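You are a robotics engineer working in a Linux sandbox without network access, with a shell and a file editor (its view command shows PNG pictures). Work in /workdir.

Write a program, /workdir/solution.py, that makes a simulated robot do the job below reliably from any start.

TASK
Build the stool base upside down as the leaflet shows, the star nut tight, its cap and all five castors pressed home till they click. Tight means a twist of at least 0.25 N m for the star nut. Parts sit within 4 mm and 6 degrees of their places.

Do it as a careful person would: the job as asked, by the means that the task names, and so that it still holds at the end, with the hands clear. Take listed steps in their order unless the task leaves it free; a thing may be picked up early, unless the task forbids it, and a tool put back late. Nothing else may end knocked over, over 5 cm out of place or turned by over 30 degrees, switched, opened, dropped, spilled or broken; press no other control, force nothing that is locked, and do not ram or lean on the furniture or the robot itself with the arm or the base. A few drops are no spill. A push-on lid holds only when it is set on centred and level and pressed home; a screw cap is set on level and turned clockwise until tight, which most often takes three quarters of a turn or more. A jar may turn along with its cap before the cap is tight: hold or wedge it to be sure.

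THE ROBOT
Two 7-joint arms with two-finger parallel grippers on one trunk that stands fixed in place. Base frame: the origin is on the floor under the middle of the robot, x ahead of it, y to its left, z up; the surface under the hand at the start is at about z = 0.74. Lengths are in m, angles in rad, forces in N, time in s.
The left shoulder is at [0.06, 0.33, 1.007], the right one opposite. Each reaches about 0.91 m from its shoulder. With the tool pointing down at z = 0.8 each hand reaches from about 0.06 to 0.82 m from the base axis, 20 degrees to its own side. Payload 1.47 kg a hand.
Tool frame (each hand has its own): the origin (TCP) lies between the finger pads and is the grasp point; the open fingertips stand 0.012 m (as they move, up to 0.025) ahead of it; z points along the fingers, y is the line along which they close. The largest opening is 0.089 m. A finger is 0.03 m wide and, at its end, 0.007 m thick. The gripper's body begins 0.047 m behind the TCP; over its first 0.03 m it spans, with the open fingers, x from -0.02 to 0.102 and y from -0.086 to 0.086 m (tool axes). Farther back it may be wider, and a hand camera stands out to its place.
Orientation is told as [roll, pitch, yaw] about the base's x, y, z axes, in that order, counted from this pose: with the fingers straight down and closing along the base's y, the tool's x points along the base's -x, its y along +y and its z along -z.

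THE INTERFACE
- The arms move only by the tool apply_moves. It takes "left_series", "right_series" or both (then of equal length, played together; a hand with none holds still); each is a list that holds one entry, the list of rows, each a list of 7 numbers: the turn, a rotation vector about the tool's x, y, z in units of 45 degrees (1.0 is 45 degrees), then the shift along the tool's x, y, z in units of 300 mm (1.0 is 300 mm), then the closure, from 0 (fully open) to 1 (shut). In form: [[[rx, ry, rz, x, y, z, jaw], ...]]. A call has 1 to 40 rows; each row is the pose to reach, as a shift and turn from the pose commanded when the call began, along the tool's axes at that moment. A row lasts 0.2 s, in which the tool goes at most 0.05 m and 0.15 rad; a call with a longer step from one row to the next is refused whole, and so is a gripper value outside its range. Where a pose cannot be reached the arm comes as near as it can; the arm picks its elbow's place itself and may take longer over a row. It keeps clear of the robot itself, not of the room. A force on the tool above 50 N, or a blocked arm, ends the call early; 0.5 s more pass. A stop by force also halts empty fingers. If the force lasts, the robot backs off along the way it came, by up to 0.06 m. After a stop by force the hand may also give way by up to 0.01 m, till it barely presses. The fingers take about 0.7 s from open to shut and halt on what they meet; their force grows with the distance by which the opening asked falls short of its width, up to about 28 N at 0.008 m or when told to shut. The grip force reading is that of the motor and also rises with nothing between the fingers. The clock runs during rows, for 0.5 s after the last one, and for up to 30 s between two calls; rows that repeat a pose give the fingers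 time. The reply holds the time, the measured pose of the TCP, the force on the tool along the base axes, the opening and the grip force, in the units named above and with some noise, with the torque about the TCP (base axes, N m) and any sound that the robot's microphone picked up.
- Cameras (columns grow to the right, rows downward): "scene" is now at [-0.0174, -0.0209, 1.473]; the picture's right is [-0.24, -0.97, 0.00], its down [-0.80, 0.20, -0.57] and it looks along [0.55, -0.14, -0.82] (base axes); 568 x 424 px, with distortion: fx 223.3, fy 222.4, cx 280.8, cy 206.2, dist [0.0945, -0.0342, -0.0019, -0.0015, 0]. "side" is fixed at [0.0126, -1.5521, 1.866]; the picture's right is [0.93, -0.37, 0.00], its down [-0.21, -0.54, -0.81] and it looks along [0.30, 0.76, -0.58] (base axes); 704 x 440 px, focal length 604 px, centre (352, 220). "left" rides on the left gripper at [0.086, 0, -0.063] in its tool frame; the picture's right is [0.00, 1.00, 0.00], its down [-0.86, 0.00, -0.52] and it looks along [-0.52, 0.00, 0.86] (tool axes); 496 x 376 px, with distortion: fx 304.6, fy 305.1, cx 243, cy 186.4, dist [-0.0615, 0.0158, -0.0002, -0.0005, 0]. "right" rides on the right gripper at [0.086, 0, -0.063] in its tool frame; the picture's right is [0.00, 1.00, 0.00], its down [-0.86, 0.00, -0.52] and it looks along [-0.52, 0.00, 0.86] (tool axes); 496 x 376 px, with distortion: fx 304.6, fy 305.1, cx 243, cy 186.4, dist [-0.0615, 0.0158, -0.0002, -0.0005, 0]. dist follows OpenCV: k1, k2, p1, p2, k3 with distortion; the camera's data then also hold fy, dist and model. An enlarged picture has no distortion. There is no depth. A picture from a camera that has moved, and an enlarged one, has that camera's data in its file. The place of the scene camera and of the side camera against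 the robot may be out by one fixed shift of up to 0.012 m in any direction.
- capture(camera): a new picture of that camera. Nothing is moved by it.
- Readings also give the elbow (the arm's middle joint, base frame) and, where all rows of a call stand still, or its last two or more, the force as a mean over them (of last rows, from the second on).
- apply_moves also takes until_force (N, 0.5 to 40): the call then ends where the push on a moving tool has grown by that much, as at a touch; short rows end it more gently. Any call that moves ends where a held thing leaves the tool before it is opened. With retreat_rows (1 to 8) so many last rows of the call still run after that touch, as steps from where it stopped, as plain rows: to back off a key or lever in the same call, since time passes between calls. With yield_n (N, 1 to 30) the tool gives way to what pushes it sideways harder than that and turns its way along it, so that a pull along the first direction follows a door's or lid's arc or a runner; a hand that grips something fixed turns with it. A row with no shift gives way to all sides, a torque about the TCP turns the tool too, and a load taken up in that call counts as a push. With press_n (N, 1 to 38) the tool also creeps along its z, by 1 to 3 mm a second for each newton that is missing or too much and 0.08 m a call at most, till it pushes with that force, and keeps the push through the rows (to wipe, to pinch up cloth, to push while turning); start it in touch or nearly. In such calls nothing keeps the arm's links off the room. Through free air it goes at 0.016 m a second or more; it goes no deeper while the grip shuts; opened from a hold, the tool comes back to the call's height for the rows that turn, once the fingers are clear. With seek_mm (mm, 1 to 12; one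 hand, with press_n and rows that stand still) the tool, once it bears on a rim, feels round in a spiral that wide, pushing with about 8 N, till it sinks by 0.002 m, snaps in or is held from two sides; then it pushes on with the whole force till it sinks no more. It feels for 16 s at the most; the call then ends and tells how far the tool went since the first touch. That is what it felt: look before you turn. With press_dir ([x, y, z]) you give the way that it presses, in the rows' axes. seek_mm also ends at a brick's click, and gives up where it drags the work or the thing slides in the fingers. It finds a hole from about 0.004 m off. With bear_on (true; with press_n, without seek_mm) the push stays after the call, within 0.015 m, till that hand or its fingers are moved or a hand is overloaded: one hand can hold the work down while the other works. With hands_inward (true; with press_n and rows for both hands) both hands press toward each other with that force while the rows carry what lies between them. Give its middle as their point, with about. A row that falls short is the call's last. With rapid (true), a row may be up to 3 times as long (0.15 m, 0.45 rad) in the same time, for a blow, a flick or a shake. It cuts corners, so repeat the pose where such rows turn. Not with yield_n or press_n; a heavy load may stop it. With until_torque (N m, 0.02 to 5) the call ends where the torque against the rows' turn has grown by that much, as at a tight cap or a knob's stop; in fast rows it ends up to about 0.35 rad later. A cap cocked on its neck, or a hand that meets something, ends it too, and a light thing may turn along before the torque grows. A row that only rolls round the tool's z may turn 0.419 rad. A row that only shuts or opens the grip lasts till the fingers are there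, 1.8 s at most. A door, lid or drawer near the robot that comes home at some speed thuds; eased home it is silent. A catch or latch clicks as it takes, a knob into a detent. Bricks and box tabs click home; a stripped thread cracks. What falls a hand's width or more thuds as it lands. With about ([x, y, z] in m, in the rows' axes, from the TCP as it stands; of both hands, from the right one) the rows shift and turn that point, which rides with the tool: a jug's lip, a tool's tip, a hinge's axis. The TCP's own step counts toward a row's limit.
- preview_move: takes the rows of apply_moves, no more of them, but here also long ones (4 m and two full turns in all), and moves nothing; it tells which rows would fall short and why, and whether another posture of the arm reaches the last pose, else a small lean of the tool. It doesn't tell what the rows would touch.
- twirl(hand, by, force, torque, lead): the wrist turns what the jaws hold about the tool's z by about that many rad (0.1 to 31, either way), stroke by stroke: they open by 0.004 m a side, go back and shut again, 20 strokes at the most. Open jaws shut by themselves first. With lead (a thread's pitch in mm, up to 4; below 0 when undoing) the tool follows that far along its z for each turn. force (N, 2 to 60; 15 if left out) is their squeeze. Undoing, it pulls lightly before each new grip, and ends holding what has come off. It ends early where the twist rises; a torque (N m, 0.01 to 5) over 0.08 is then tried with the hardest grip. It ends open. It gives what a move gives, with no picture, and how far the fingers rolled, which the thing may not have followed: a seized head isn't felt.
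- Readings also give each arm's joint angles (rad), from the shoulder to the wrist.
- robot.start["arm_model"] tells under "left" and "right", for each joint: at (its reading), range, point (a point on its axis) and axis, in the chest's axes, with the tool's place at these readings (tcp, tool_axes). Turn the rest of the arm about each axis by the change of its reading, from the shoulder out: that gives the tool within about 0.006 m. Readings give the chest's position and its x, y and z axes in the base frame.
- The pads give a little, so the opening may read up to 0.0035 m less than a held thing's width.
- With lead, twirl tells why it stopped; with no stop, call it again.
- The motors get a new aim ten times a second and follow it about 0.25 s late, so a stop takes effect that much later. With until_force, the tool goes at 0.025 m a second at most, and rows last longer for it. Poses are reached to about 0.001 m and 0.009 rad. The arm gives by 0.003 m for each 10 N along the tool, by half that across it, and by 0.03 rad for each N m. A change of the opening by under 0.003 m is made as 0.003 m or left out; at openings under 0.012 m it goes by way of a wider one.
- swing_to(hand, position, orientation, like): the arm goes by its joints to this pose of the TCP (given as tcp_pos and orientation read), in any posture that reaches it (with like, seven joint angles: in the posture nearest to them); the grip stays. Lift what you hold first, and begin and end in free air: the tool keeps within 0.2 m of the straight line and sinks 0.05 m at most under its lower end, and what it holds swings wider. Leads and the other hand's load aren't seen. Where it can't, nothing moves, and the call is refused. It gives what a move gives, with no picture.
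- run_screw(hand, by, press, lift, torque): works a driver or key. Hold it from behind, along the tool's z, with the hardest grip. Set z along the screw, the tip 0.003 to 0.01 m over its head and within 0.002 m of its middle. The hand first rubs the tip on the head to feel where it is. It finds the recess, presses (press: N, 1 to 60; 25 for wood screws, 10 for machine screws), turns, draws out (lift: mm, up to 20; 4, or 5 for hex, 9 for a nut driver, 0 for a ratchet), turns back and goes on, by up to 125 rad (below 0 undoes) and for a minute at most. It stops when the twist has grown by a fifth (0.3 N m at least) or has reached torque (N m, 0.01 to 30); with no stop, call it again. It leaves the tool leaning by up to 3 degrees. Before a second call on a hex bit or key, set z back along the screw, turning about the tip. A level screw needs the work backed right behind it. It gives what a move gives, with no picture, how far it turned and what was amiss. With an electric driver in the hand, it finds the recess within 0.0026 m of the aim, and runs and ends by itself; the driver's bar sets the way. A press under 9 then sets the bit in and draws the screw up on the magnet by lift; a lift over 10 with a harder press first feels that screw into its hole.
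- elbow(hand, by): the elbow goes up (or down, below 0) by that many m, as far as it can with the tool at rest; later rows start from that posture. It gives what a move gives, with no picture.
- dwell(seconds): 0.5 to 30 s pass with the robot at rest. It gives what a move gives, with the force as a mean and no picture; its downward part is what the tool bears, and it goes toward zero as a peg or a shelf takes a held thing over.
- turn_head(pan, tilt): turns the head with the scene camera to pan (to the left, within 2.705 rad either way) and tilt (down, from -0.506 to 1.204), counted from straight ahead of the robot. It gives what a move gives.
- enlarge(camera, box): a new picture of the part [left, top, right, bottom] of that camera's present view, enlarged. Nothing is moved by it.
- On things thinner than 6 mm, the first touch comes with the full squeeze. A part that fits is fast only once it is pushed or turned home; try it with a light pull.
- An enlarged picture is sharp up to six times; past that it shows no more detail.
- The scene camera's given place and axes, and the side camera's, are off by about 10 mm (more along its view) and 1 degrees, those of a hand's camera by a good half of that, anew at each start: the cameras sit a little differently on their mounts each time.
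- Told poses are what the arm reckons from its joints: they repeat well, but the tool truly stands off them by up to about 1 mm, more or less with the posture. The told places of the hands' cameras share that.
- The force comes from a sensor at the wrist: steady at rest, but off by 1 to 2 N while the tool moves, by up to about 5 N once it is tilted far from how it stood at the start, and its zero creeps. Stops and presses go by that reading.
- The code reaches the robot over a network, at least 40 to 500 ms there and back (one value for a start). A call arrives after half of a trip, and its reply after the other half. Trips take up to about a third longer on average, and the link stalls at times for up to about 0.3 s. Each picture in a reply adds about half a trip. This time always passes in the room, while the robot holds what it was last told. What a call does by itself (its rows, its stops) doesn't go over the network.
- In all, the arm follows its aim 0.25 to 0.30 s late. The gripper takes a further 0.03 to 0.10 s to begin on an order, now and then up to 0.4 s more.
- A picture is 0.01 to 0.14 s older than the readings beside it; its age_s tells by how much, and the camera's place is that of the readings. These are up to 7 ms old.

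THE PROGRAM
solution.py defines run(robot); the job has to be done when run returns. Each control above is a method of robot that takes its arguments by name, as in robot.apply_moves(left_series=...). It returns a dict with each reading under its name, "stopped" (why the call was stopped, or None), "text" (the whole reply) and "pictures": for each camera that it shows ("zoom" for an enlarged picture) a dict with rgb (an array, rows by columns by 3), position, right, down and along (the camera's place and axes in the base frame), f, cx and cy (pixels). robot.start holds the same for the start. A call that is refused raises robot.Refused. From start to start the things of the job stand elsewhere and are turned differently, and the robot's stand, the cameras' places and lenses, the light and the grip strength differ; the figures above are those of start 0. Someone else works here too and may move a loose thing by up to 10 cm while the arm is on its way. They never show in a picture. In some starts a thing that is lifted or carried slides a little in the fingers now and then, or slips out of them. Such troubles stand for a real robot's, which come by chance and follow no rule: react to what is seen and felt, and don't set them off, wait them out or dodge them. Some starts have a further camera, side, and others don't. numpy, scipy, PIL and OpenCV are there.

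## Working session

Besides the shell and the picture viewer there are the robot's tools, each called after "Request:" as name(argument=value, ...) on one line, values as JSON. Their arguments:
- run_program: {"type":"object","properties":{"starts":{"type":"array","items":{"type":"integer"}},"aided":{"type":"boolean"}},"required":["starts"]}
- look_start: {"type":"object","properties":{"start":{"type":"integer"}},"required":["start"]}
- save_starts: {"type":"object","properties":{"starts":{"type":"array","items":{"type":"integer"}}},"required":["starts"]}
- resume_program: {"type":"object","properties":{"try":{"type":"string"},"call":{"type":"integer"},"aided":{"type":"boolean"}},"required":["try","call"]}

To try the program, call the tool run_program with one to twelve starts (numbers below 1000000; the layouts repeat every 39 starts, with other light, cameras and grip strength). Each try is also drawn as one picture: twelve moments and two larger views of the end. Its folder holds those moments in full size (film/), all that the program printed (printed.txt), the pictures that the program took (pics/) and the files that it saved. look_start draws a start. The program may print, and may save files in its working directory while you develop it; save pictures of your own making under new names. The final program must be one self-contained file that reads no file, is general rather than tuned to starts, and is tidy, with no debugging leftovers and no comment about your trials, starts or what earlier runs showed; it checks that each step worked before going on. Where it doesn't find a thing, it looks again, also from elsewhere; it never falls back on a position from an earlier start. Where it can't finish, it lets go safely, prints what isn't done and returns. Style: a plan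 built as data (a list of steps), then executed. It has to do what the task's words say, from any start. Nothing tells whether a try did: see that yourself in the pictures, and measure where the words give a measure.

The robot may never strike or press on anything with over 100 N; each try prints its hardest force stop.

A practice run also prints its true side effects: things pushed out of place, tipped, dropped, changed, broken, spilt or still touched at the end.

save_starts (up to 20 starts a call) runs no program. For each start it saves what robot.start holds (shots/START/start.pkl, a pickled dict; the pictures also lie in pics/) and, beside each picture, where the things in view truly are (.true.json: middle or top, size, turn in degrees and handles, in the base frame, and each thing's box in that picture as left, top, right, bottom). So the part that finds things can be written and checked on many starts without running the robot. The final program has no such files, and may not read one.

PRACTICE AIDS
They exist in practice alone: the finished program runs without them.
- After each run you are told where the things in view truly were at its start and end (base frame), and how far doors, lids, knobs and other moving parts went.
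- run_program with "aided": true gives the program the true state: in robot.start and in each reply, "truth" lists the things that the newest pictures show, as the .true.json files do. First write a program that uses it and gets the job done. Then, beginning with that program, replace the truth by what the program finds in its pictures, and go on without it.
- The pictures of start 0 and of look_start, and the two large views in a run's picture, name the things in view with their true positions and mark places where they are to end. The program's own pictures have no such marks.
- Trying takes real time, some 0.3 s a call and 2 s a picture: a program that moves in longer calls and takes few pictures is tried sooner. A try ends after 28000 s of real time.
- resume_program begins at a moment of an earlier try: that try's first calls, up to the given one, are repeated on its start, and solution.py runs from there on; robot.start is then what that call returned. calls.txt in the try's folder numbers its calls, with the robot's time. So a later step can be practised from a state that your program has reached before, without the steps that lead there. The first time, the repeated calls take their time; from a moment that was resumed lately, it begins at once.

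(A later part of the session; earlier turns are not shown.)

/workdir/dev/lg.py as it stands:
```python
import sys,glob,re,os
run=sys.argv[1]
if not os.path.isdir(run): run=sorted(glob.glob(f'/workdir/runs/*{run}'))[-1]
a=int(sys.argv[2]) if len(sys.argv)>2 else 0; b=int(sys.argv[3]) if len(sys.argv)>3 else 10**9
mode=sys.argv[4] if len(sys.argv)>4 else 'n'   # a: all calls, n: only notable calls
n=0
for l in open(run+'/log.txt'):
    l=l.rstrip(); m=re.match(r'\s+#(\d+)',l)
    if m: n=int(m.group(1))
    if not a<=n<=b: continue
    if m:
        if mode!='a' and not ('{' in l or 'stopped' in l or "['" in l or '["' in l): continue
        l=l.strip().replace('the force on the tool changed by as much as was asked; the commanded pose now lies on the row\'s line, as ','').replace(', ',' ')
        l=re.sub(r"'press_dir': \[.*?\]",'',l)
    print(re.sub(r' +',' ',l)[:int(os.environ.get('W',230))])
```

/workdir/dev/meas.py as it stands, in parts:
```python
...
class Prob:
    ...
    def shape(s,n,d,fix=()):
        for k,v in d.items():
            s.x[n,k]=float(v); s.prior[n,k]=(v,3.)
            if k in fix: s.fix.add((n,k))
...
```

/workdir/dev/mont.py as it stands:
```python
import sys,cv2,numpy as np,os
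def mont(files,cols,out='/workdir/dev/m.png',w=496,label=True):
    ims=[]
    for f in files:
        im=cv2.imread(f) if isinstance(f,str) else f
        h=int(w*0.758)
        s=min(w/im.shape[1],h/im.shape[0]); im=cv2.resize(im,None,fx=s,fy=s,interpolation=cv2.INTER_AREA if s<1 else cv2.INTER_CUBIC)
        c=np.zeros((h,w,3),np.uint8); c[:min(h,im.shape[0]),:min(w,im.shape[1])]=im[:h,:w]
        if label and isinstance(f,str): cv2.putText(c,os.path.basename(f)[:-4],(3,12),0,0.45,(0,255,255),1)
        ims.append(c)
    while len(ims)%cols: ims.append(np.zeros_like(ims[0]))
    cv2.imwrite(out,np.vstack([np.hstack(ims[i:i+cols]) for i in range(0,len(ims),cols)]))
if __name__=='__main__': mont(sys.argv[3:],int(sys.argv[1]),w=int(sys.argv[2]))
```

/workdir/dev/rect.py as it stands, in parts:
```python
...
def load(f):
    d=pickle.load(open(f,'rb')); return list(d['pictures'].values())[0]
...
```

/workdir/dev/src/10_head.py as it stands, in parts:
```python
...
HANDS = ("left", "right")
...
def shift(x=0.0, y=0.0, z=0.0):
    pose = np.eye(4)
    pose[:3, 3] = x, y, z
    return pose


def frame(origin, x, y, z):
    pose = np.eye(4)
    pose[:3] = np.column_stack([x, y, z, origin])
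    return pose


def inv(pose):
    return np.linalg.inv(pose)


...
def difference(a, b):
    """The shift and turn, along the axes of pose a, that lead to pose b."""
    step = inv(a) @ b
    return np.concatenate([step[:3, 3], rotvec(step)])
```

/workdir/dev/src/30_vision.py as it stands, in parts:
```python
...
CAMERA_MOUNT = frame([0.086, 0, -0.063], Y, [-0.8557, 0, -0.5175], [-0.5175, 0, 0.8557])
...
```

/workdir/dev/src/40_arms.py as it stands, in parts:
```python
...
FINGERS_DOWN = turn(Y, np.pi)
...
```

```bash
cd /workdir/dev; python3 lg.py 014_start12 410 480 a
```

```text
#410 look l [ 1.6 -0.8 -0.4 2.4 3.2 -1.3]
seat nut [0.14 0.19 8.82] 0.09302 0.8173
STATE 410 nut_done real 1116
STATE 410 screw_the_star_n real 1116
tightening left 2.328 0.3047 54.98
tightening right 2.233 0.304 54.96
#411 t=808.1 l apply [0.4615 0.0865 0.8779] F [0.0 -0.1 0.1] M [0.02 0.0 0.0] gap 0.089 0.1
#412 t=809.7 r apply [0.2806 -0.5599 1.0598] F [-0.1 -0.1 0.2] M [0.04 0.01 0.03] gap 0.089 0.1
#413 t=812.8 l swing [0.2806 0.5599 1.0598] F [0.0 -0.4 0.2] M [0.05 0.01 0.02] gap 0.089 0.1
#414 t=816.4 r swing [0.4613 0.0855 0.8579] F [0.0 -0.4 -0.4] M [0.08 0.03 0.02] gap 0.089 0.1
#415 t=820.4 l swing [0.4583 0.2419 0.8648] F [-1.6 -1.1 0.4] M [0.14 -0.14 0.19] gap 0.089 0
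#416 t=821.8 l apply [0.4581 0.2415 0.8259] F [-1.7 -1.3 0.6] M [0.19 -0.15 0.22] gap 0.089 0.1
#417 look l [-0. 0. 1.2 3.9 1.6 3.4]
leg [-0.57 0.82 -0.09 -0.01 -0.03 6.24] 0.6554
#418 t=823.8 l apply [0.4571 0.2418 0.8173] F [-1.9 -1.2 1.0] M [0.22 -0.17 0.24] gap 0.0406 0.1
#419 t=826.9 l apply {'until_force': 6} [0.4571 0.2419 0.7667] F [-1.8 -1.2 1.0] M [0.22 -0.16 0.23] gap 0.0406 0
#420 t=828.3 l apply [0.4571 0.2419 0.7669] F [-1.6 -1.4 1.3] M [0.19 -0.19 0.22] gap 0.0272 28.3
#421 look r [ 0.6 -0.3 -0.5 3.7 1.6 3. ]
core [ 0.42 0.53 -0.24 -0.09 0.09 -0. ] 0.6771
seat nut [-0.67 0.86 7.85] 0.09695 0.775
#422 t=830.6 r apply [0.4618 0.0856 0.8475] F [0.4 0.0 0.5] M [0.03 0.08 0.02] gap 0.056 0.1
#423 t=832.8 r apply {'until_force': 6} [0.4612 0.0863 0.8272] F [0.3 0.0 0.2] M [0.03 0.07 0.01] gap 0.056 0
#424 t=895.4 r twirl {'by': 31.0 'force': 15 'torque': 0.45 'lead': 1.5} [0.4611 0.0875 0.8252] F [0.2 -0.5 0.7] M [0.09 0.06 0.02] gap 0.0614 0 ['fingers rolled: 17.104' 'strokes: 6']
#425 t=897.1 r apply [0.4608 0.0871 0.8549] F [0.1 -0.3 0.2] M [0.06 0.04 0.01] gap 0.0614 0.1
#426 look r [ 0.1 0.1 0.3 1.9 0.6 -0.2]
core [ 0.23 0.86 -0.02 -0.06 0.11 -0. ] 0.7032
seat nut [-0.01 0.19 4.51] 0.1114 0.8274
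#427 t=901.7 r apply [0.4618 0.0864 0.8441] F [0.7 -0.3 0.5] M [0.07 0.13 0.02] gap 0.0557 0
#428 t=903.8 r apply {'until_force': 6} [0.4617 0.0867 0.8239] F [0.4 0.0 0.7] M [0.02 0.09 0.02] gap 0.0557 0
#429 t=966.5 r twirl {'by': np.float64(25.16025988053661) 'force': 15 'torque': 0.45 'lead': 1.5} [0.4613 0.087 0.8215] F [0.3 -0.2 0.4] M [0.06 0.07 0.03] gap 0.0621 0.1 ['fingers rolled: 17.104' 'strokes: 6']
#430 t=968.3 r apply [0.461 0.0865 0.8513] F [0.7 -0.1 0.1] M [0.04 0.14 0.03] gap 0.0621 0
#431 look r [ 0.3 -0.5 0.4 1.8 1.5 -0.4]
core [ 0.13 -0.11 -0. -0.07 -0. -0. ] 0.6898
seat nut [0.04 0.06 0.55] 0.1043 0.8249
#432 t=972.8 r apply [0.4619 0.0872 0.8404] F [0.3 0.2 0.2] M [-0.01 0.07 0.02] gap 0.056 0.1
#433 t=975.0 r apply {'until_force': 6} [0.4619 0.0872 0.8199] F [0.5 -0.5 0.0] M [0.1 0.1 0.03] gap 0.056 0.1
#434 t=1000.5 r twirl {'by': np.float64(8.59824214000883) 'force': 15 'torque': 0.45 'lead': 1.5} [0.4617 0.0862 0.8189] F [0.4 -0.2 0.1] M [0.04 0.08 0.02] gap 0.0614 0.1 the twist at the wrist rose to the torque asked for ['fing
#435 t=1002.3 r apply [0.4614 0.086 0.8489] F [0.2 -0.4 -0.2] M [0.07 0.05 0.02] gap 0.0614 0
#436 look r [ 0.5 0.1 0.4 1. 2.7 -0.8]
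core [ 0.01 -0.59 -0.11 -0.01 0. 0. ] 0.5958
seat nut [-0.17 0.14 -0.33] 0.1373 0.7527
#437 t=1004.4 l apply [0.457 0.2418 0.7668] F [-1.6 -1.4 0.7] M [0.2 -0.14 0.19] gap 0.0365 0.1
#438 t=1006.0 l apply [0.4571 0.2419 0.8171] F [-1.5 -1.5 0.4] M [0.18 -0.14 0.17] gap 0.0365 0.1
#439 t=1007.3 l apply [0.4575 0.2423 0.8704] F [-1.5 -1.5 0.8] M [0.22 -0.14 0.18] gap 0.0365 0.2
#440 t=1010.4 l swing [0.2801 0.5608 1.0602] F [0.1 -0.4 0.4] M [0.06 0.02 0.02] gap 0.0365 0
STATE 440 tight real 1733
STATE 440 press_the_cap_ho real 1733
plan cap [0.6612 0.311 0.7454] 2.439
#441 t=1013.9 l apply [0.2801 0.5606 1.0602] F [0.0 -0.7 0.2] M [0.1 0.0 0.03] gap 0.089 0
#442 t=1015.2 r apply [0.4616 0.0861 0.8657] F [0.5 0.0 0.4] M [0.02 0.09 0.02] gap 0.0614 0
#443 t=1018.8 r swing [0.2798 -0.5602 1.0601] F [0.4 -0.2 0.1] M [0.04 0.07 0.04] gap 0.0614 0.1
#444 t=1021.2 l swing [0.6198 0.311 0.8627] F [-0.4 -1.2 0.0] M [0.15 -0.07 0.09] gap 0.089 0.1
#445 t=1022.6 l apply [0.6204 0.3118 0.8224] F [-0.2 -1.4 0.4] M [0.17 -0.01 0.11] gap 0.089 0
#446 look l [0.3 0.2 0.2 2.3 4.1 1. ]
#447 t=1024.2 l apply [0.6211 0.3117 0.8632] F [-0.3 -0.8 0.0] M [0.11 -0.04 0.07] gap 0.089 0
#448 t=1027.2 l swing [0.6473 0.2882 0.8606] F [0.4 -0.6 -0.1] M [0.09 0.05 0.02] gap 0.089 0.1
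#449 t=1028.5 l apply [0.6477 0.2866 0.8282] F [0.2 0.0 -0.1] M [0.01 0.03 0.0] gap 0.089 0.1
#450 look l [ 1.2 -0.9 -0.2 1.6 1.9 -0.1]
examine cap [0.66 0.3099 0.7455] 0 0.5789
 leaning [0.6602 0.3101 0.7454] 4 0.6641 0.0007916
plan cap [0.66 0.3099 0.7455] 1.995
pick cap left cost 1.995 lean 0.001237 0 roll 0 open 0.032 [0. 0. 0.027]
#451 t=1034.5 l apply [0.648 0.2868 0.8605] F [0.2 -0.5 -0.3] M [0.08 0.04 0.01] gap 0.089 0.1
#452 t=1040.7 l swing [0.6596 0.3109 0.8566] F [-0.2 -0.6 0.2] M [0.1 -0.03 -0.01] gap 0.089 0
#453 t=1042.1 l apply [0.6603 0.3089 0.8267] F [-0.3 -0.9 0.3] M [0.14 -0.03 -0.01] gap 0.089 0
#454 look l [-0.6 -1.5 -0.8 4.7 1.1 -6.3]
hover [ 0.42 0.5 -0.1 -0.01 -0.05 0. ] 0.6869
#455 t=1044.0 l apply [0.6603 0.3116 0.8156] F [-0.3 -0.3 0.2] M [0.04 -0.03 -0.01] gap 0.0317 0.1
#456 t=1047.0 l apply {'until_force': 6} [0.6598 0.3102 0.7668] F [0.1 -0.6 0.1] M [0.09 0.01 -0.01] gap 0.0317 0.1
#457 t=1048.4 l apply [0.6598 0.3102 0.767] F [-0.1 -0.5 0.1] M [0.06 -0.01 -0.01] gap 0.0179 27.9
#458 t=1050.3 l apply [0.6603 0.31 0.802] F [0.1 -0.4 0.2] M [0.06 0.02 -0.01] gap 0.0179 27.5
#459 look l [-0.3 -0.9 -0.8 -2. 3.3 2.7]
load [-3.9 -0.15 3.83 -0. 0.6 -0. ] 0.6715
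#460 t=1052.2 l apply [0.6607 0.3105 0.8748] F [0.0 -0.6 0.0] M [0.09 0.0 -0.01] gap 0.0179 28.1
#461 t=1055.3 l swing [0.4656 0.0889 0.8751] F [0.1 -0.8 -0.2] M [0.14 -0.02 -0.01] gap 0.0179 28
#462 t=1056.5 l apply [0.4647 0.0873 0.8666] F [0.1 -0.7 0.0] M [0.12 0.02 -0.02] gap 0.0179 28.3
#463 look l [-1. 1.2 -0.4 -4.9 6.3 -0.3]
load [-0.35 -0.04 0.32 -0.01 0.05 0. ] 0.6991
core [-1.01 -0.66 0.05 0.1 -0.06 -0. ] 0.7072
line up [ 0.41 -0.77 12.01] [0.35 0.3 0. ]
#464 t=1058.5 l apply [0.4652 0.0886 0.855] F [-0.1 -0.7 0.2] M [0.1 0.0 -0.01] gap 0.0179 28.1
#465 look l [ 0.1 0.8 -0.2 -3.1 0.9 -0.8]
load [-0.05 -0.07 0.07 -0.01 0.05 0. ] 0.7041
core [ 0.35 0.1 0.1 0.04 -0.04 -0. ] 0.7247
line up [0.38 0.47 6.21] [ 0.1 -0.08 -0. ]
#466 t=1060.3 l apply [0.4645 0.0883 0.849] F [-0.1 -0.5 0.1] M [0.07 -0.01 -0.01] gap 0.0179 27.7
#467 look l [-0.4 -0.3 -0. 6.1 2.4 0.2]
load [-0.03 0. 0.06 -0.01 0.03 0. ] 0.6794
core [ 0.03 0.08 0. 0.07 0.01 -0. ] 0.7255
line up [-0.55 0.22 -0.07] [-0.32 0.2 -0. ]
#468 t=1062.1 l apply [0.4653 0.0881 0.8489] F [0.0 -0.6 0.3] M [0.09 0.0 -0.01] gap 0.0179 27.7
#469 look l [ 0.5 0.4 0.2 -2. -1.1 0.2]
load [-0.11 0.01 0.08 -0. 0.11 0. ] 0.7191
core [ 0.09 -0.11 -0.01 0.05 -0.01 -0. ] 0.7278
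line up [ 0.42 -0.18 -0.22] [ 0.11 -0.08 -0. ]
#470 t=1064.4 l apply {'until_force': 4} [0.4653 0.0877 0.8429] F [0.4 -0.4 0.7] M [0.07 0.02 -0.01] gap 0.0179 27.5 stopped in row 6 (left hand): far along as the tool got
short 0.003284
#471 t=1066.4 l apply {'press_n': 18 } [0.4673 0.0886 0.8376] F [-2.9 4.6 14.4] M [0.19 0.14 -0.05] gap 0.0179 27.8
short -0.002025
#472 t=1068.3 l apply {'press_n': 28 } [0.4679 0.0888 0.8329] F [-6.7 8.1 26.4] M [0.29 0.23 -0.07] gap 0.0176 28.2
short -0.006734
#473 t=1070.2 l apply [0.4688 0.0888 0.8329] F [-0.2 -0.4 0.3] M [0.09 0.0 -0.01] gap 0.0269 0.6
#474 t=1071.7 l apply [0.4653 0.0881 0.8684] F [-0.2 -0.3 0.1] M [0.04 -0.03 -0.02] gap 0.0269 0
#475 t=1072.7 l apply [0.4672 0.0889 0.8832] F [0.0 -0.5 0.1] M [0.07 0.0 -0.01] gap 0.0269 0
#476 look l [-0.3 0.5 0. -2.2 0.4 -0.5]
seat cap [ 2.33 0.38 -5.04] 0.07501 0.2838
TROUBLE press the cap home the cap is not seen in its place
#477 t=1075.5 l apply [0.4679 0.0889 0.943] F [-0.1 -0.5 -0.1] M [0.07 -0.01 -0.02] gap 0.0269 0.1
#478 t=1079.1 l swing [0.2802 0.5605 1.06] F [-0.1 -0.9 0.3] M [0.12 0.0 0.04] gap 0.0269 0.1
#479 t=1081.0 l apply [0.2802 0.5594 1.0602] F [0.0 -0.7 0.0] M [0.09 0.0 0.03] gap 0.0883 0
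#480 t=1083.7 l swing [0.3796 0.1192 1.0605] F [-0.2 -1.0 0.6] M [0.12 0.02 0.07] gap 0.0883 0.1
```

```bash
cd /workdir/dev; cat sh.py; python3 sh.py 014_start12 454 459 463 469 476 c=3 w=520; grep -n "#404\|#408" ../runs/014_start7/log.txt | cut -c1-900; ls ../runs/014_start12 | grep -v "^[vfs][0-9]"
```

```text
import sys
from dv import *
run=sys.argv[1]
if not os.path.isdir(run): run=sorted(glob.glob(f'/workdir/runs/*{run}'))[-1]
ns=[int(a) for a in sys.argv[2:] if a.isdigit()]
o=dict(a.split('=') for a in sys.argv[2:] if '=' in a)
show(run,ns,cols=int(o.get('c',3)),w=int(o.get('w',496)),s=int(o.get('s',1)),raw='raw' in o,gamma=float(o.get('g',0.7)))
675:    #404 t=792.0 r apply  [0.4814, 0.0694, 0.8541] F [1.7, -1.3, -0.1] M [0.19, 0.27, -0.02] gap 0.0556 0  ['right hand out of reach, approached as far as the arm can: row 6 (row 6: joint 7 at its end (1 is at the shoulder); short by 0.001 m and 0.157 rad)']
680:    #408 t=798.7 r apply  [0.4791, 0.0707, 0.8928] F [1.6, -1.1, -0.3] M [0.15, 0.25, -0.02] gap 0.0556 0.2  ['right hand out of reach, approached as far as the arm can: row 5 (row 5: joint 7 at its end (1 is at the shoulder); short by 0.011 m and 0.0 rad)']
calls.txt
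film
film.png
log.txt
pics
printed.txt
solution.py
```

View /workdir/dev/m.png

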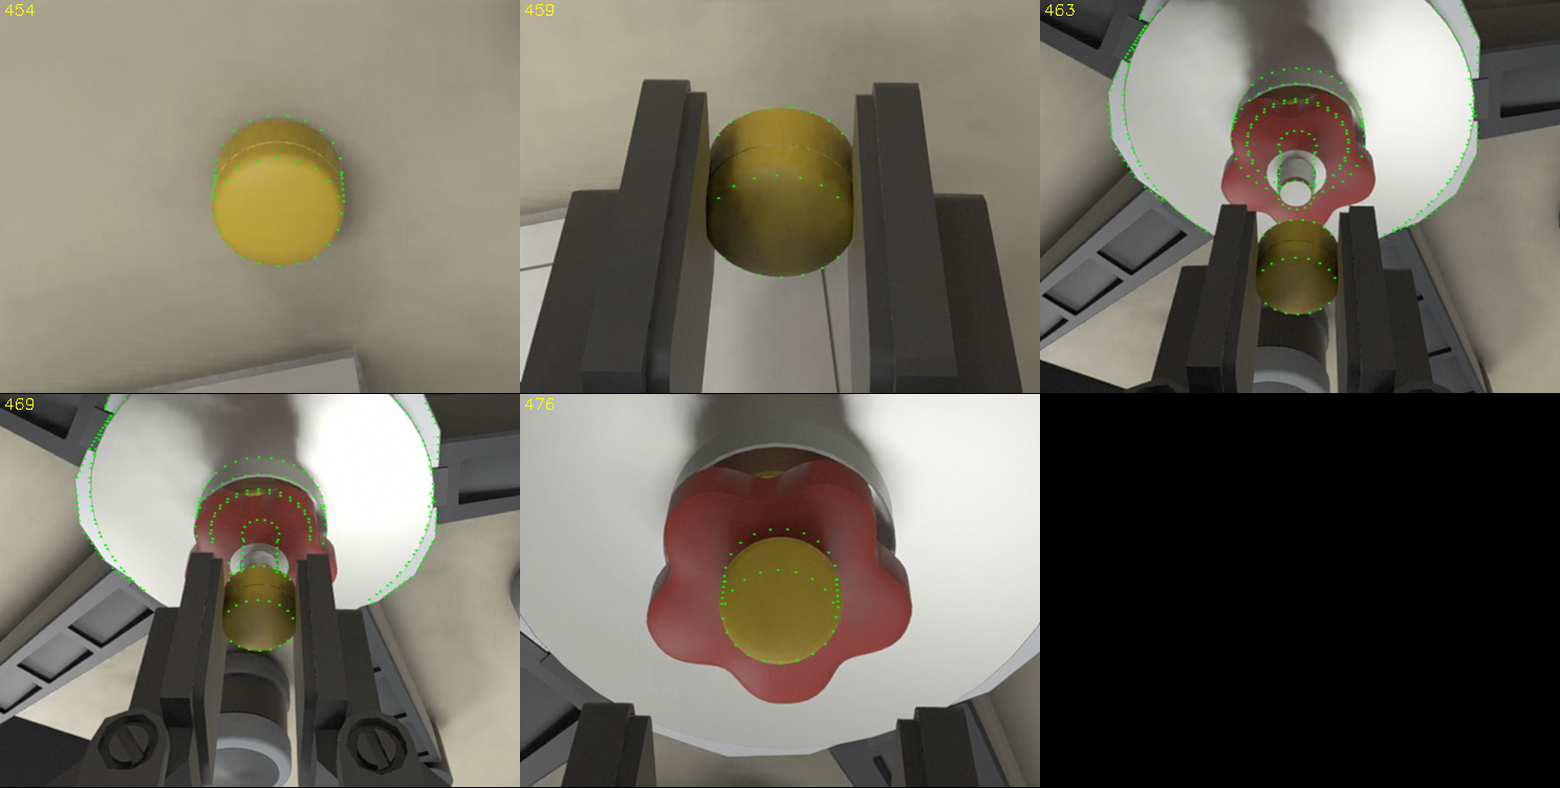

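```bash
cd /workdir/dev; python3 lg.py 014_start12 146 162 a; echo ...; python3 lg.py 014_start12 222 250 a; grep -n -i "refus" ../runs/014_start12/calls.txt | head; sed -n 160,166p ../runs/014_start12/calls.txt | cut -c1-300
```

```text
#146 look l [-0.2 0.8 -0.2 -3. 0.6 -1.3]
seat leg [0.77 0.37 1.35] 0.6057 0.7392
leg [ 0.12 -0.32 0.05 0. -0. -5.61] 0.7294
STATE 146 leg_done real 437
STATE 146 drop_the_five_le real 437
plan leg [0.517 0.2516 0.7585] 2.252
#147 t=326.3 l apply [0.4023 0.0028 0.8683] F [-0.2 -0.5 0.0] M [0.08 -0.03 0.01] gap 0.0387 0.1
#148 t=329.8 l swing [0.2803 0.5603 1.0603] F [0.3 -0.1 0.5] M [0.01 0.05 0.03] gap 0.0387 0.1
#149 t=333.4 r swing [0.498 0.2154 0.8762] F [0.0 0.1 -0.1] M [-0.06 0.05 -0.04] gap 0.089 0.1
#150 look r [ 0.5 0.4 0.1 -0.6 -1.4 -2.6]
#151 t=337.4 r swing [0.4604 0.2513 0.8689] F [-0.1 0.3 -0.2] M [-0.05 -0.02 0.0] gap 0.089 0.1
#152 look r [ 0. 0.3 0.1 1.8 -2.1 -0.2]
examine leg [0.5174 0.2524 0.7585] 0 0.7374
 leaning [0.5173 0.2524 0.7591] 0 0.7593 0.0008487
plan leg [0.5174 0.2524 0.7585] 2.253
pick leg right cost 2.253 lean 15 15 roll 0 open 0.04476 [-0.0197 0. 0.0422]
#153 t=340.9 r swing [0.4879 0.256 0.8605] F [0.5 -0.2 -0.2] M [0.02 0.06 0.01] gap 0.089 0.1
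#154 t=342.2 r apply [0.4876 0.2561 0.8349] F [0.0 -0.1 0.0] M [0.0 0.01 0.01] gap 0.089 0.1
#155 look r [-0.2 0.3 0.2 1.8 -1.5 -2.4]
hover [ 0.02 0.09 0.27 -0.03 -0.08 -0.07] 0.7939
#156 t=344.2 r apply [0.487 0.256 0.8256] F [0.1 -0.1 0.0] M [0.01 0.02 0.02] gap 0.0445 0
#157 t=347.4 r apply {'until_force': 6} [0.4869 0.2564 0.7755] F [0.2 -0.4 0.0] M [0.05 0.02 0.02] gap 0.0445 0
#158 t=348.9 r apply [0.487 0.2563 0.7755] F [0.0 -0.3 0.0] M [0.02 0.01 0.0] gap 0.0304 27.6
#159 t=350.9 r apply [0.487 0.2556 0.8098] F [-0.1 0.4 -1.7] M [-0.06 0.0 -0.01] gap 0.0304 27.7
#160 look r [ 0.6 -0.5 0.3 0.6 -0.9 -2.4]
load [-0.25 0.06 -0.49 1.2 3.96 3.33] 0.6398
#161 t=352.9 r apply [0.4873 0.2559 0.8803] F [0.3 0.3 -1.5] M [-0.04 0.06 -0.01] gap 0.0304 28.1
TROUBLE drop the five legs into the hub the robot refused swing_to: it found no way there; nothing moved
#162 t=355.5 r apply [0.4873 0.2558 0.9396] F [0.4 -0.2 -2.0] M [0.03 0.05 0.01] gap 0.0304 27.9
...
#222 look l [ 1.1 -0. 0.2 2.1 3. -0.7]
seat leg [ 0.41 0.35 -0.4 ] 0.06697 0.7932
leg [ -0.08 -1.64 -0.09 -0. 0.06 -14.38] 0.7791
STATE 222 leg_done real 601
STATE 222 drop_the_five_le real 601
plan leg [ 0.5375 -0.4532 0.7585] 0.3329
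pick leg right cost 0.3329 lean 0.0002887 0.001354 roll 0 open 0.04394 [-0.015 0. 0.0397]
#223 t=471.9 l apply [0.4555 0.1956 0.8682] F [0.0 -0.1 -0.2] M [0.03 0.01 -0.01] gap 0.0387 0.1
#224 t=473.9 l swing [0.2795 0.5606 1.0602] F [0.1 -0.8 0.2] M [0.12 0.01 0.05] gap 0.0387 0.1
#225 t=476.9 r swing [0.5498 -0.4465 0.8573] F [0.5 -0.1 0.2] M [0.02 0.08 0.0] gap 0.089 0
#226 t=478.1 r apply [0.5504 -0.4457 0.8392] F [-0.2 -0.2 0.3] M [0.03 0.0 0.01] gap 0.089 0
#227 look r [ 0.5 0.2 -0.1 -0.5 2.4 -1.9]
hover [ 1.2 -0.24 0.25 0.01 -0.02 -0.7 ] 0.7876
#228 t=480.8 r apply [0.5496 -0.4452 0.829] F [0.4 0.0 0.1] M [0.0 0.07 -0.01] gap 0.0435 0
#229 t=484.0 r apply {'until_force': 6} [0.5489 -0.4458 0.7781] F [-0.3 -0.2 0.3] M [0.05 -0.02 0.01] gap 0.0435 0
#230 t=485.6 r apply [0.549 -0.4458 0.7783] F [-0.2 -0.1 0.2] M [0.04 0.01 0.01] gap 0.0301 28
#231 t=487.5 r apply [0.5491 -0.4455 0.8142] F [0.5 -0.3 -1.7] M [0.06 0.07 -0.01] gap 0.0301 27.8
#232 look r [ 0.8 0. -0.9 -2.1 2.4 -0.8]
load [-0.82 -0.24 -0.28 0.46 -3.81 0.12] 0.7465
#233 t=489.2 r apply [0.549 -0.4099 0.8142] F [0.2 0.0 -1.0] M [0.02 0.04 0.0] gap 0.0301 27.9
#234 t=490.6 r apply [0.5485 -0.4102 0.8822] F [0.1 -0.2 -1.3] M [0.05 0.03 0.0] gap 0.0301 28.4
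#235 t=492.6 r swing [0.5254 0.0072 0.8821] F [0.9 -0.2 -1.2] M [0.06 0.17 0.02] gap 0.0301 27.5
#236 t=494.0 r apply [0.5236 0.0073 0.83] F [0.3 0.0 -1.0] M [0.02 0.08 0.0] gap 0.0301 28.2
#237 look r [ 0. 1. 0.1 -0.3 -3.1 -1.8]
load [-0.05 0.08 0.34 0.42 3.93 -1.03] 0.7895
core [ 1.7 1.38 0.11 -0.09 -0.01 1.36] 0.9327
line up [-1.17 -1.08 12.32] [ 0.11 -0.02 -0.33]
#238 t=495.9 r apply [0.5255 0.0086 0.8168] F [0.4 -0.1 -1.1] M [0.04 0.09 0.0] gap 0.0301 28
#239 look r [-0.4 -0.3 0.6 -2.5 -0. -2.2]
load [ 0.04 -0.05 -0.25 -0.46 -1.78 0.69] 0.7749
core [-0.43 -0.08 0. -0.03 -0.08 0.74] 0.9476
line up [ 0.36 -0.31 5.54] [ 0.16 -0.1 0.04]
#240 t=497.7 r apply [0.5251 0.0086 0.8112] F [0.0 0.0 -1.0] M [0.03 0.04 0.0] gap 0.0301 28.4
#241 look r [ 0.1 -0.5 -0.3 4.5 3.5 -0.9]
load [-0.06 0.01 1.29 -4.68 21.33 -0.24] 0.668
core [-0.06 -0.04 -0.04 0.01 -0.08 -0.08] 0.9526
line up [-0.9 0.35 0.66] [0.01 1.42 0.07]
#242 t=499.5 r apply [0.5253 0.0094 0.812] F [0.2 0.2 -0.9] M [0.01 0.05 0.0] gap 0.0301 28.1
#243 look r [ 0.6 0.6 0.2 0.5 -0. -0.9]
load [-0.06 0.15 0.21 6.2 2.05 -2.51] 0.637
core [ 0.14 0.08 0. 0. -0.08 -1.24] 0.9528
line up [-0.22 0.57 -0.26] [-0.39 0.12 0.25]
#244 t=501.3 r apply [0.5253 0.0087 0.8128] F [0.1 -0.4 -0.8] M [0.09 0.04 0.0] gap 0.0301 27.6
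#245 t=502.9 r apply {'until_force': 4} [0.5256 0.0083 0.8097] F [0.2 -0.5 -0.8] M [0.1 0.07 0.0] gap 0.0301 27.9 stopped in row 4 (right hand): far along as the tool got
short 0.02989
#246 t=506.2 r apply {'press_n': 12 'seek_mm': 3} [0.5262 0.0087 0.7949] F [-0.2 0.1 1.7] M [-0.09 -0.05 -0.03] gap 0.0301 28 stopped in row 5 (right hand): it sank and bears again or is held from two sides; the commanded pose is 
#247 t=507.6 r apply {'until_force': 4} [0.5262 0.0087 0.7949] F [0.1 0.0 1.1] M [-0.05 -0.03 -0.02] gap 0.0301 28.1 stopped in row 3 (right hand): far along as the tool got
short 0.01631
TROUBLE drop the five legs into the hub the leg did not go in
#248 t=509.7 r apply [0.5266 0.0084 0.8544] F [0.1 -0.1 -0.9] M [0.03 0.04 -0.01] gap 0.0301 27.4
#249 t=512.5 r apply [0.527 0.0081 0.8862] F [0.1 -0.3 -1.2] M [0.07 0.04 -0.01] gap 0.0301 28.4
#250 t=514.5 r swing [0.5494 -0.4507 0.8844] F [0.1 0.0 -1.2] M [0.04 0.03 -0.01] gap 0.0301 27.4
160 351.2 s enlarge
161 352.9 s apply_moves
162 355.5 s apply_moves
163 359.6 s swing_to
164 361.0 s apply_moves
165 361.2 s enlarge
166 362.3 s apply_moves
```

```bash
cd /workdir/runs; for r in 012_start47 013_start8 014_start1 014_start4 014_start7 014_start12; do echo == $r; grep -h "^load\|^pick\|TROUBLE" $r/log.txt | awk '/^pick/{print $1,$2,$3,"lean",$7; next} /^TROUBLE/{print; next} {gsub(/[\[\]]/," "); m=0; for(i=2;i<=4;i++) if($i>0.9||$i<-0.9) m=1; for(i=5;i<=7;i++) if($i>25||$i<-25) m=1; if(m) print "    ",$0}' ; done | tr -s ' ' | cut -c1-110
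```

```text
== 012_start47
pick hub left lean 0
pick leg right lean 0.01063
TROUBLE drop the five legs into the hub the right hand did not get where it was sent (stopped in row 3 (right 
pick leg right lean 0.004119
 load 0.33 0.4 -1.07 5.35 -8.16 9.5 0.7171
pick leg left lean 0.007626
pick leg left lean 0.002667
TROUBLE drop the five legs into the hub the left hand did not get where it was sent (stopped in row 3 (left ha
pick leg left lean 0.007452
 load 0.57 -0.02 1.76 -2.79 57.24 4.7 0.7796
pick leg left lean 0.004747
 load -0.13 0.38 1.72 4.71 22.71 -7.18 0.6817
TROUBLE drop the five legs into the hub no leg was found
TROUBLE drop the five legs into the hub there is no way to take hold of the leg
TROUBLE drop the five legs into the hub no leg was found
== 013_start8
pick hub left lean 0
pick leg right lean 0.01789
pick leg left lean 0.0008251
pick leg left lean 0.001521
pick leg left lean 0.007595
 load -0.07 0.11 1.24 1.74 16.99 -2.13 0.6655
pick leg left lean 0.004513
 load -0.06 0.03 1.01 0.02 14.38 -0.34 0.6573
pick plate right lean 0.01825
pick washer left lean 0.00477
 load 1.34 -0.25 -0.76 -18.57 -3.26 -0.94 0.779
pick nut left lean 0.8286
 load -0.18 1.79 -0.55 0.49 -8.17 0.94 0.6422
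TROUBLE screw on the star nut the base is not where it was seen
pick cap left lean 4.437
 load -0.75 -0.09 2.49 3.78 -84.09 1.38 0.6951
 load -1.25 -0.05 -0.12 2.3 48.95 0.82 0.6755
 load 7.19 0.39 0.21 1.74 3.21 0.3 0.6605
TROUBLE press on the cap the left hand did not get where it was sent (None)
TROUBLE press on the cap no cap was found
== 014_start1
pick leg right lean 0.002712
pick hub right lean 0
pick leg right lean 0.0004389
TROUBLE drop the five legs into the hub the leg is no longer where it was
pick leg right lean 0.0004664
TROUBLE drop the five legs into the hub the robot refused swing_to: it found no way there; nothing moved
TROUBLE drop the five legs into the hub the leg is not where it was seen
TROUBLE drop the five legs into the hub the leg is not where it was seen
pick leg right lean 0.006739
 load -0.5 -0.23 -1.39 3.59 -5.42 10.86 0.7961
TROUBLE drop the five legs into the hub the leg slipped out of the fingers
== 014_start4
pick hub right lean 0
 load 0.25 -0.04 -0.05 2.48 -9.67 61.46 0.8294
pick leg left lean 0.0005227
 load 3.96 -0.09 -7.08 -0.95 6.03 1.03 0.7172
TROUBLE drop the five legs into the hub the leg did not go in
pick castor right lean 0.001681
 load 0.2 0.55 -1.26 -15.71 -16.16 -11.85 0.5922
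pick hub left lean 0.02095
 load 4.67 -0.11 -8.13 -3.54 0.53 4.95 0.8054
pick leg left lean 0.0004693
 load 4.71 0.1 -6.43 2.52 10.48 -3.69 0.678
 load 0.16 -0.03 -1.32 -3.12 -6.47 0.45 0.8077
 load -0.68 0.01 0.68 -0.49 53.51 -0.98 0.764
TROUBLE drop the five legs into the hub the leg did not go in
pick hub left lean 0.009541
 load 4.57 0.02 -7.38 0.4 -0.96 -4.96 0.8366
pick leg left lean 0.0009913
 load 4.56 0.24 -6.72 4.95 13.33 -3.5 0.6434
 load 0.21 -0.14 -1.68 -0.5 -10.94 2.79 0.8046
 load -0.63 -0.08 1.2 -2.21 53.05 0.67 0.6482
TROUBLE drop the five legs into the hub the base is not where it was seen
pick hub left lean 0.01436
 load 4.43 0.08 -7.82 5.56 7.96 -0.75 0.811
TROUBLE set the hub where the base has room the hub slipped out of the fingers
TROUBLE set the hub where the base has room the base was not found again
TROUBLE set the hub where the base has room the base was not found again
== 014_start7
pick leg left lean 0.0007188
TROUBLE set the hub where the base has room the fingers met something on their way down to the leg
pick leg left lean 0.003955
 load 0.72 -0.02 -0.98 0.37 -7.13 -2.25 0.6426
pick leg right lean 0.004616
 load -1.21 0.4 -0.9 3.34 -1.31 -3.31 0.7212
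pick hub right lean 0.00369
 load -0.29 0.33 0.04 7.87 7.74 -88.32 0.8336
pick leg left lean 0.009213
pick leg left lean 0.01035
 load -1.4 -0.1 -0.19 0.84 -1.39 0.25 0.7245
pick leg right lean 0.004105
pick leg left lean 0.004584
 load 0.52 0.15 -0.97 1.85 -9.03 -11.47 0.7656
 load -0.02 -0.02 1.35 -8.11 23.69 0.31 0.6558
 load 0.02 -0.11 -1.21 5.81 -21.74 1.63 0.7318
pick nut left lean 0.009099
 load -1.08 0.44 -0.47 -2.4 6.19 6.85 0.7666
pick leg right lean 0.002312
 load -0.06 0.01 1.19 0.96 18.37 -0.89 0.658
pick plate right lean 14.98
pick washer left lean 0.01503
 load -1.05 -0.1 -0.46 0.25 -1.97 0. 0.8329
pick nut left lean 0.002503
 load 0.33 -1.11 -0.24 1.08 3.15 0.11 0.808
TROUBLE screw the star nut tight the right hand did not get where it was sent (out of reach)
TROUBLE screw the star nut tight no free way for the right hand
TROUBLE screw the star nut tight no free way for the right hand
TROUBLE screw the star nut tight no free way for the right hand
== 014_start12
pick hub left lean 8.538e-07
pick leg left lean 0.000675
pick leg left lean 0.001471
 load -0.08 -0.1 1.26 -2.11 16.95 0.85 0.6993
 load 0.09 0.07 -1.16 1.52 -15.39 -0.78 0.756
pick leg left lean 0.001656
pick leg right lean 15
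TROUBLE drop the five legs into the hub the robot refused swing_to: it found no way there; nothing moved
pick leg left lean 0.001059
 load 0.07 -0.05 -1.07 -0.08 -15.49 0.97 0.7366
 load -0.06 0.06 1. 2.13 13.78 -0.99 0.6529
pick leg right lean 0.0002887
 load -0.06 0.01 1.29 -4.68 21.33 -0.24 0.668
TROUBLE drop the five legs into the hub the leg did not go in
 load -1.23 -0.23 -0.73 -2.19 37.84 -0.2 0.7218
pick leg right lean 0.0003301
 load -1.07 0.14 -0.5 1.3 -1.75 -0.69 0.7439
 load -0.08 -0.03 0.98 -4.18 15.23 0.45 0.652
 load 0.11 0.07 -1.02 4.56 -15.34 -1.16 0.752
pick plate right lean 0.01627
 load -0.91 0.15 -0.13 2.22 11.22 1.57 0.7148
pick washer left lean 0.008613
 load -1.53 -0.05 0.22 -0.37 -0.53 -0. 0.7589
pick nut left lean 0.006822
 load 0.18 1.02 -0.11 -0.8 2.48 1.81 0.7933
pick cap left lean 0.001237
 load -3.9 -0.15 3.83 -0. 0.6 -0. 0.6715
TROUBLE press the cap home the cap is not seen in its place
pick cap left lean 57.07
 load -2.47 -0.14 3.21 -0.01 -0.38 -0.02 0.6663
TROUBLE press the cap home the robot refused swing_to: it found no way there; nothing moved
pick cap left lean 0.002074
 load -3.72 -0.11 3.37 -0. 0.39 0. 0.7114
TROUBLE press the cap home the cap is not seen in its place
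pick cap left lean 50.93
 load -1.94 -0.18 2.55 0. 0.11 0. 0.6495
TROUBLE press the cap home the cap is not seen in its place
```

```bash
cd /workdir/dev; python3 sh.py 014_start12 237 239 241 243 c=2 w=780 s=2; cat dv.py; grep "#246" ../runs/014_start12/log.txt
```

```text
import glob,pickle,time,os
for _f in sorted(glob.glob('/workdir/dev/src/*.py')): exec(compile(open(_f).read(),_f,'exec'))
from mont import mont
def pk(f,lens,gap=0.0889):
    z=pickle.load(open(f,'rb'));v=View(z['pictures']['zoom'],lens,gap);v.truth=z.get('truth',[]);return v
def overlay(v,bodies,others=(),s=1,gamma=0.7,crop=None):
    im=(255*(v.rgb[:,:,::-1]/255)**gamma).astype(np.uint8).copy()
    if s!=1: im=cv2.resize(im,None,fx=s,fy=s,interpolation=cv2.INTER_CUBIC)
    px=np.zeros((0,2))
    if bodies:
        _,px,_=visible_edges(v,bodies,others)
        for p in px: cv2.circle(im,tuple((((p+.5)*s-.5)*16).astype(int)),8,(0,255,0),-1,cv2.LINE_AA,4)
    if crop and len(px):
        c=(px.min(0)+px.max(0))/2*s;r=max((px.max(0)-px.min(0))*[1,1.32])*s*crop/2
        im=cv2.getRectSubPix(im,(int(2*r),int(2*r/1.32)),tuple(map(float,c)))
    return im
def vv(run,n):
    z=pickle.load(open(f'{run}/v{n:04d}.pkl','rb'));p=dict(z['picture']);p['rgb']=cv2.imdecode(p['rgb'],1)
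    v=View(p,Lens(z['error'],z['hue']),z['gap']);v.truth=z['truth'];v.number=n;v.hand=z['hand'];return v
def show(run,ns,cols=3,w=496,s=1,gamma=0.7,raw=False):
    ims=[]
    for n in ns:
        v=vv(run,n);bodies=[];others=[]
        for f in sorted(glob.glob(f'{run}/f{n:04d}_*.pkl')):
            z=pickle.load(open(f,'rb'));bodies+=[(KINDS[a].shape,p) for a,p in z['bodies']]
        im=overlay(v,[] if raw else bodies,s=s,gamma=gamma);cv2.putText(im,str(n),(3,14),0,0.5,(0,255,255),1);ims.append(im)
    mont(ims,cols,w=w)
    #246 t=506.2 r apply {'press_n': 12, 'press_dir': [0.029995500202495775, -0.004997729344811928, 0.9995375393995954], 'seek_mm': 3} [0.5262, 0.0087, 0.7949] F [-0.2, 0.1, 1.7] M [-0.09, -0.05, -0.03] gap 0.0301 28 stopped in row 5 (right hand): it sank and bears again, or is held from two sides; the commanded pose is now the measured one ['the right tool went since the first touch: [0.0002, 0.0001, -0.0136]']
```

View /workdir/dev/m.png

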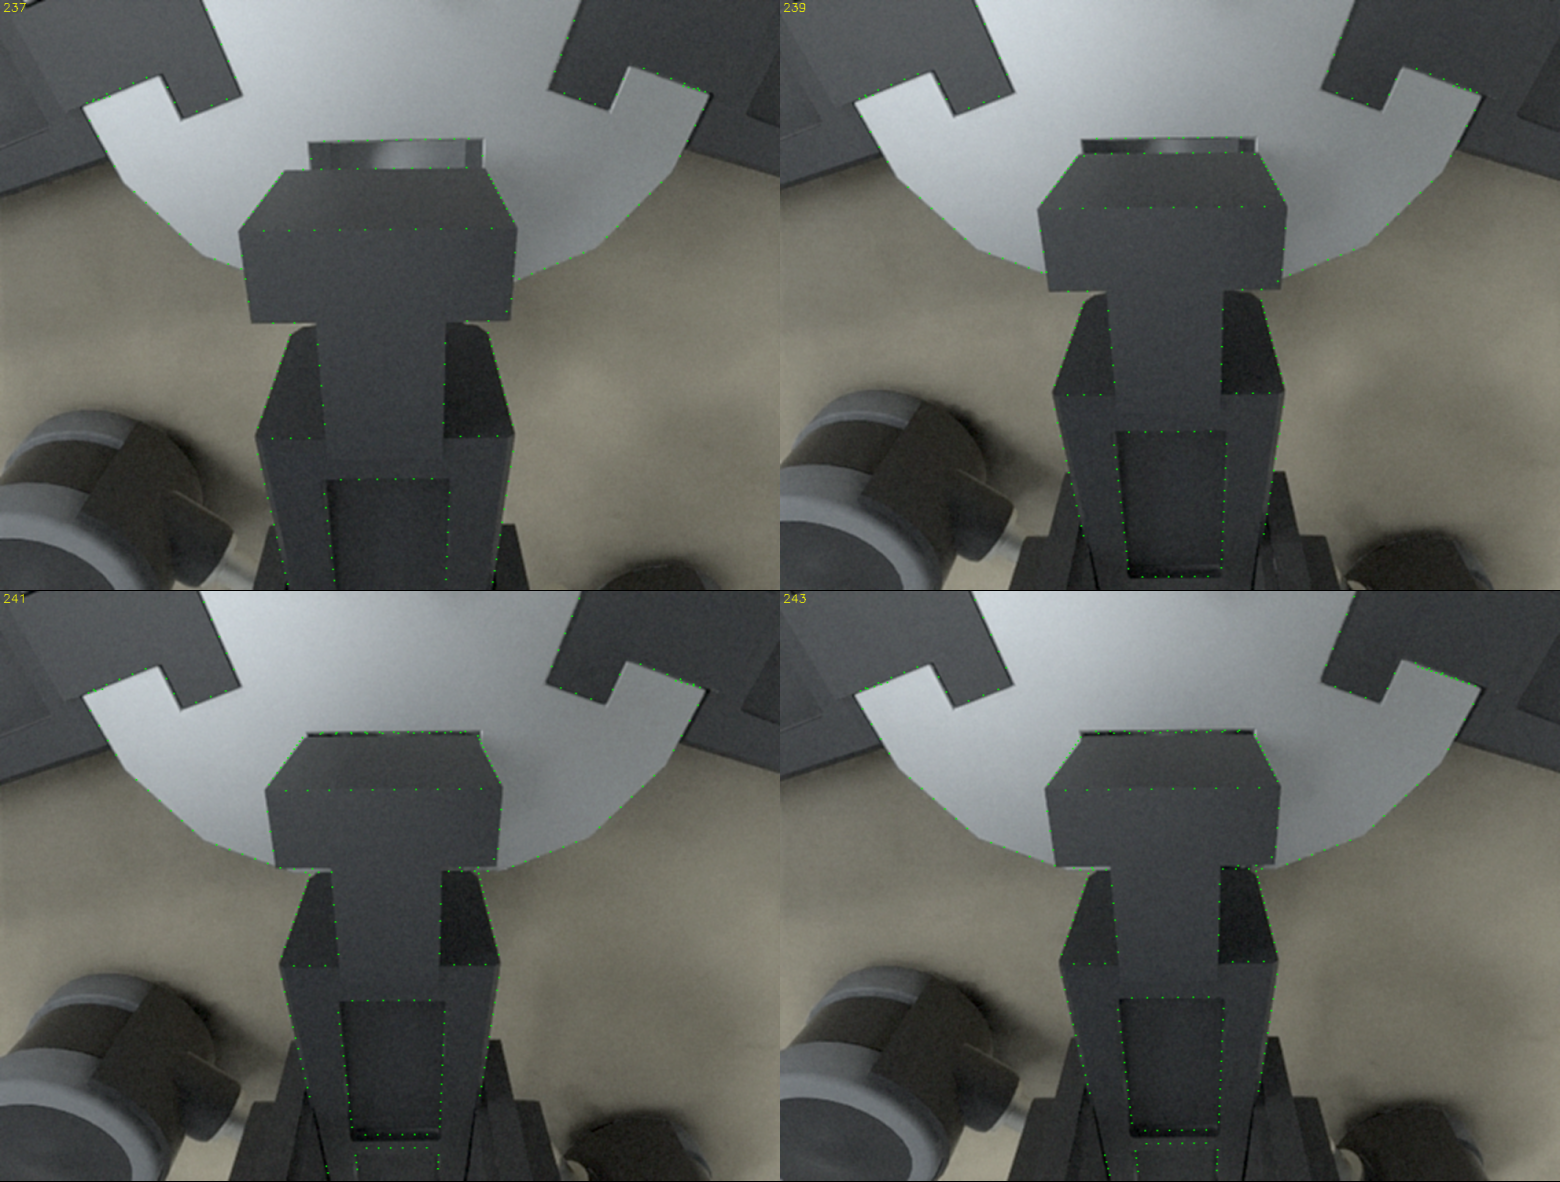

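```bash
cd /workdir/dev; nproc; free -g | head -2; cat > t_mount.py <<'E'
from dv import *
np.set_printoptions(precision=1,suppress=True,linewidth=200)
for s in range(39):
    st=pickle.load(open(f'/workdir/shots/{s}/start.pkl','rb'));out=[]
    for h in HANDS:
        pose=shift(*st[h+'_tcp_pos']);pose[:3,:3]=Rotation.from_euler('xyz',st[h+'_orientation']).as_matrix();pose=pose@FINGERS_DOWN
        p=st['pictures'][h];cam=frame(p['position'],p['right'],p['down'],p['along'])
        out.append((difference(CAMERA_MOUNT,inv(pose)@cam)*1000,round(p['f']),p['rgb'].shape[:2]))
    if max(np.abs(o[0][:3]).max() for o in out)>0.8 or s<3: print(s,*out)
E
python3 t_mount.py
```

```text
2
               total        used        free      shared  buff/cache   available
Mem:               3           0           3           0           0           3
0 (array([-0.5,  0.3,  0.2,  1.3,  0.2,  0.7]), 305, (376, 496)) (array([ 0.7, -0.1, -0.2,  0.7,  0.4,  1.1]), 305, (376, 496))
1 (array([-0.5,  0.7, -0.1,  0.8, -1.1,  0.2]), 305, (376, 496)) (array([ 0.2,  0.2,  0.1,  0.2, -0.4, -0.9]), 305, (376, 496))
2 (array([0.2, 0.1, 0.2, 0.4, 0.1, 1.5]), 305, (376, 496)) (array([ 0.3, -0.3, -0.2,  1.3, -0.5,  1.8]), 305, (376, 496))
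3 (array([ 0.5, -0.8, -0.8, -1.2, -0.7,  1.3]), 305, (376, 496)) (array([-0.4, -0.2, -0. , -0.2,  0.6,  2.5]), 305, (376, 496))
4 (array([ 0.4,  0.4,  9.5,  2.3, -1.5,  1.3]), 305, (376, 496)) (array([ 0.1, -0.2, -0.2,  1.9, -0.1,  0.1]), 305, (376, 496))
5 (array([-0.3, -0.8, -0.8,  1.3,  0.3, -1.5]), 305, (376, 496)) (array([-0.5,  0. ,  0.1,  0.2,  1.2, -0.9]), 305, (376, 496))
9 (array([-0.1,  1.2,  0.4,  0.6,  0.1,  1.7]), 305, (376, 496)) (array([ 0.7, -0.1, -0.3,  0.4, -1.3,  1.7]), 305, (376, 496))
10 (array([-0.8,  0. , -0.4,  0.4, -0.9,  0.1]), 305, (376, 496)) (array([-0.3,  0.3,  0.2,  1.9, -0.4, -1. ]), 305, (376, 496))
13 (array([ 1. , -0. , -0.2,  0.7,  1.1,  0.4]), 305, (376, 496)) (array([ 0.2, -0.6, -0.5,  0.6,  0.7,  0.7]), 305, (376, 496))
14 (array([-0.1,  0.8,  0.2,  0.1, -0. ,  1.5]), 305, (376, 496)) (array([ 0.4,  0. , -0.2, -0.4,  0.1,  0.7]), 305, (376, 496))
18 (array([ 0.9, -0.3, -0.5,  1.7, -0.9,  0.4]), 305, (376, 496)) (array([-0.4, -0.7, -0.3, -0.1, -1.7, -0.3]), 305, (376, 496))
27 (array([-0.5,  0.2, -0. ,  0.6, -0.6,  0.4]), 305, (376, 496)) (array([ 0.9, -0. ,  0.2,  2.3, -1.4,  0.1]), 305, (376, 496))
32 (array([-0.2,  0.3,  7. ,  1.7,  0.1,  2. ]), 305, (376, 496)) (array([ 0.1,  0.1, -0.3,  2.4,  0.1,  0.9]), 305, (376, 496))
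```

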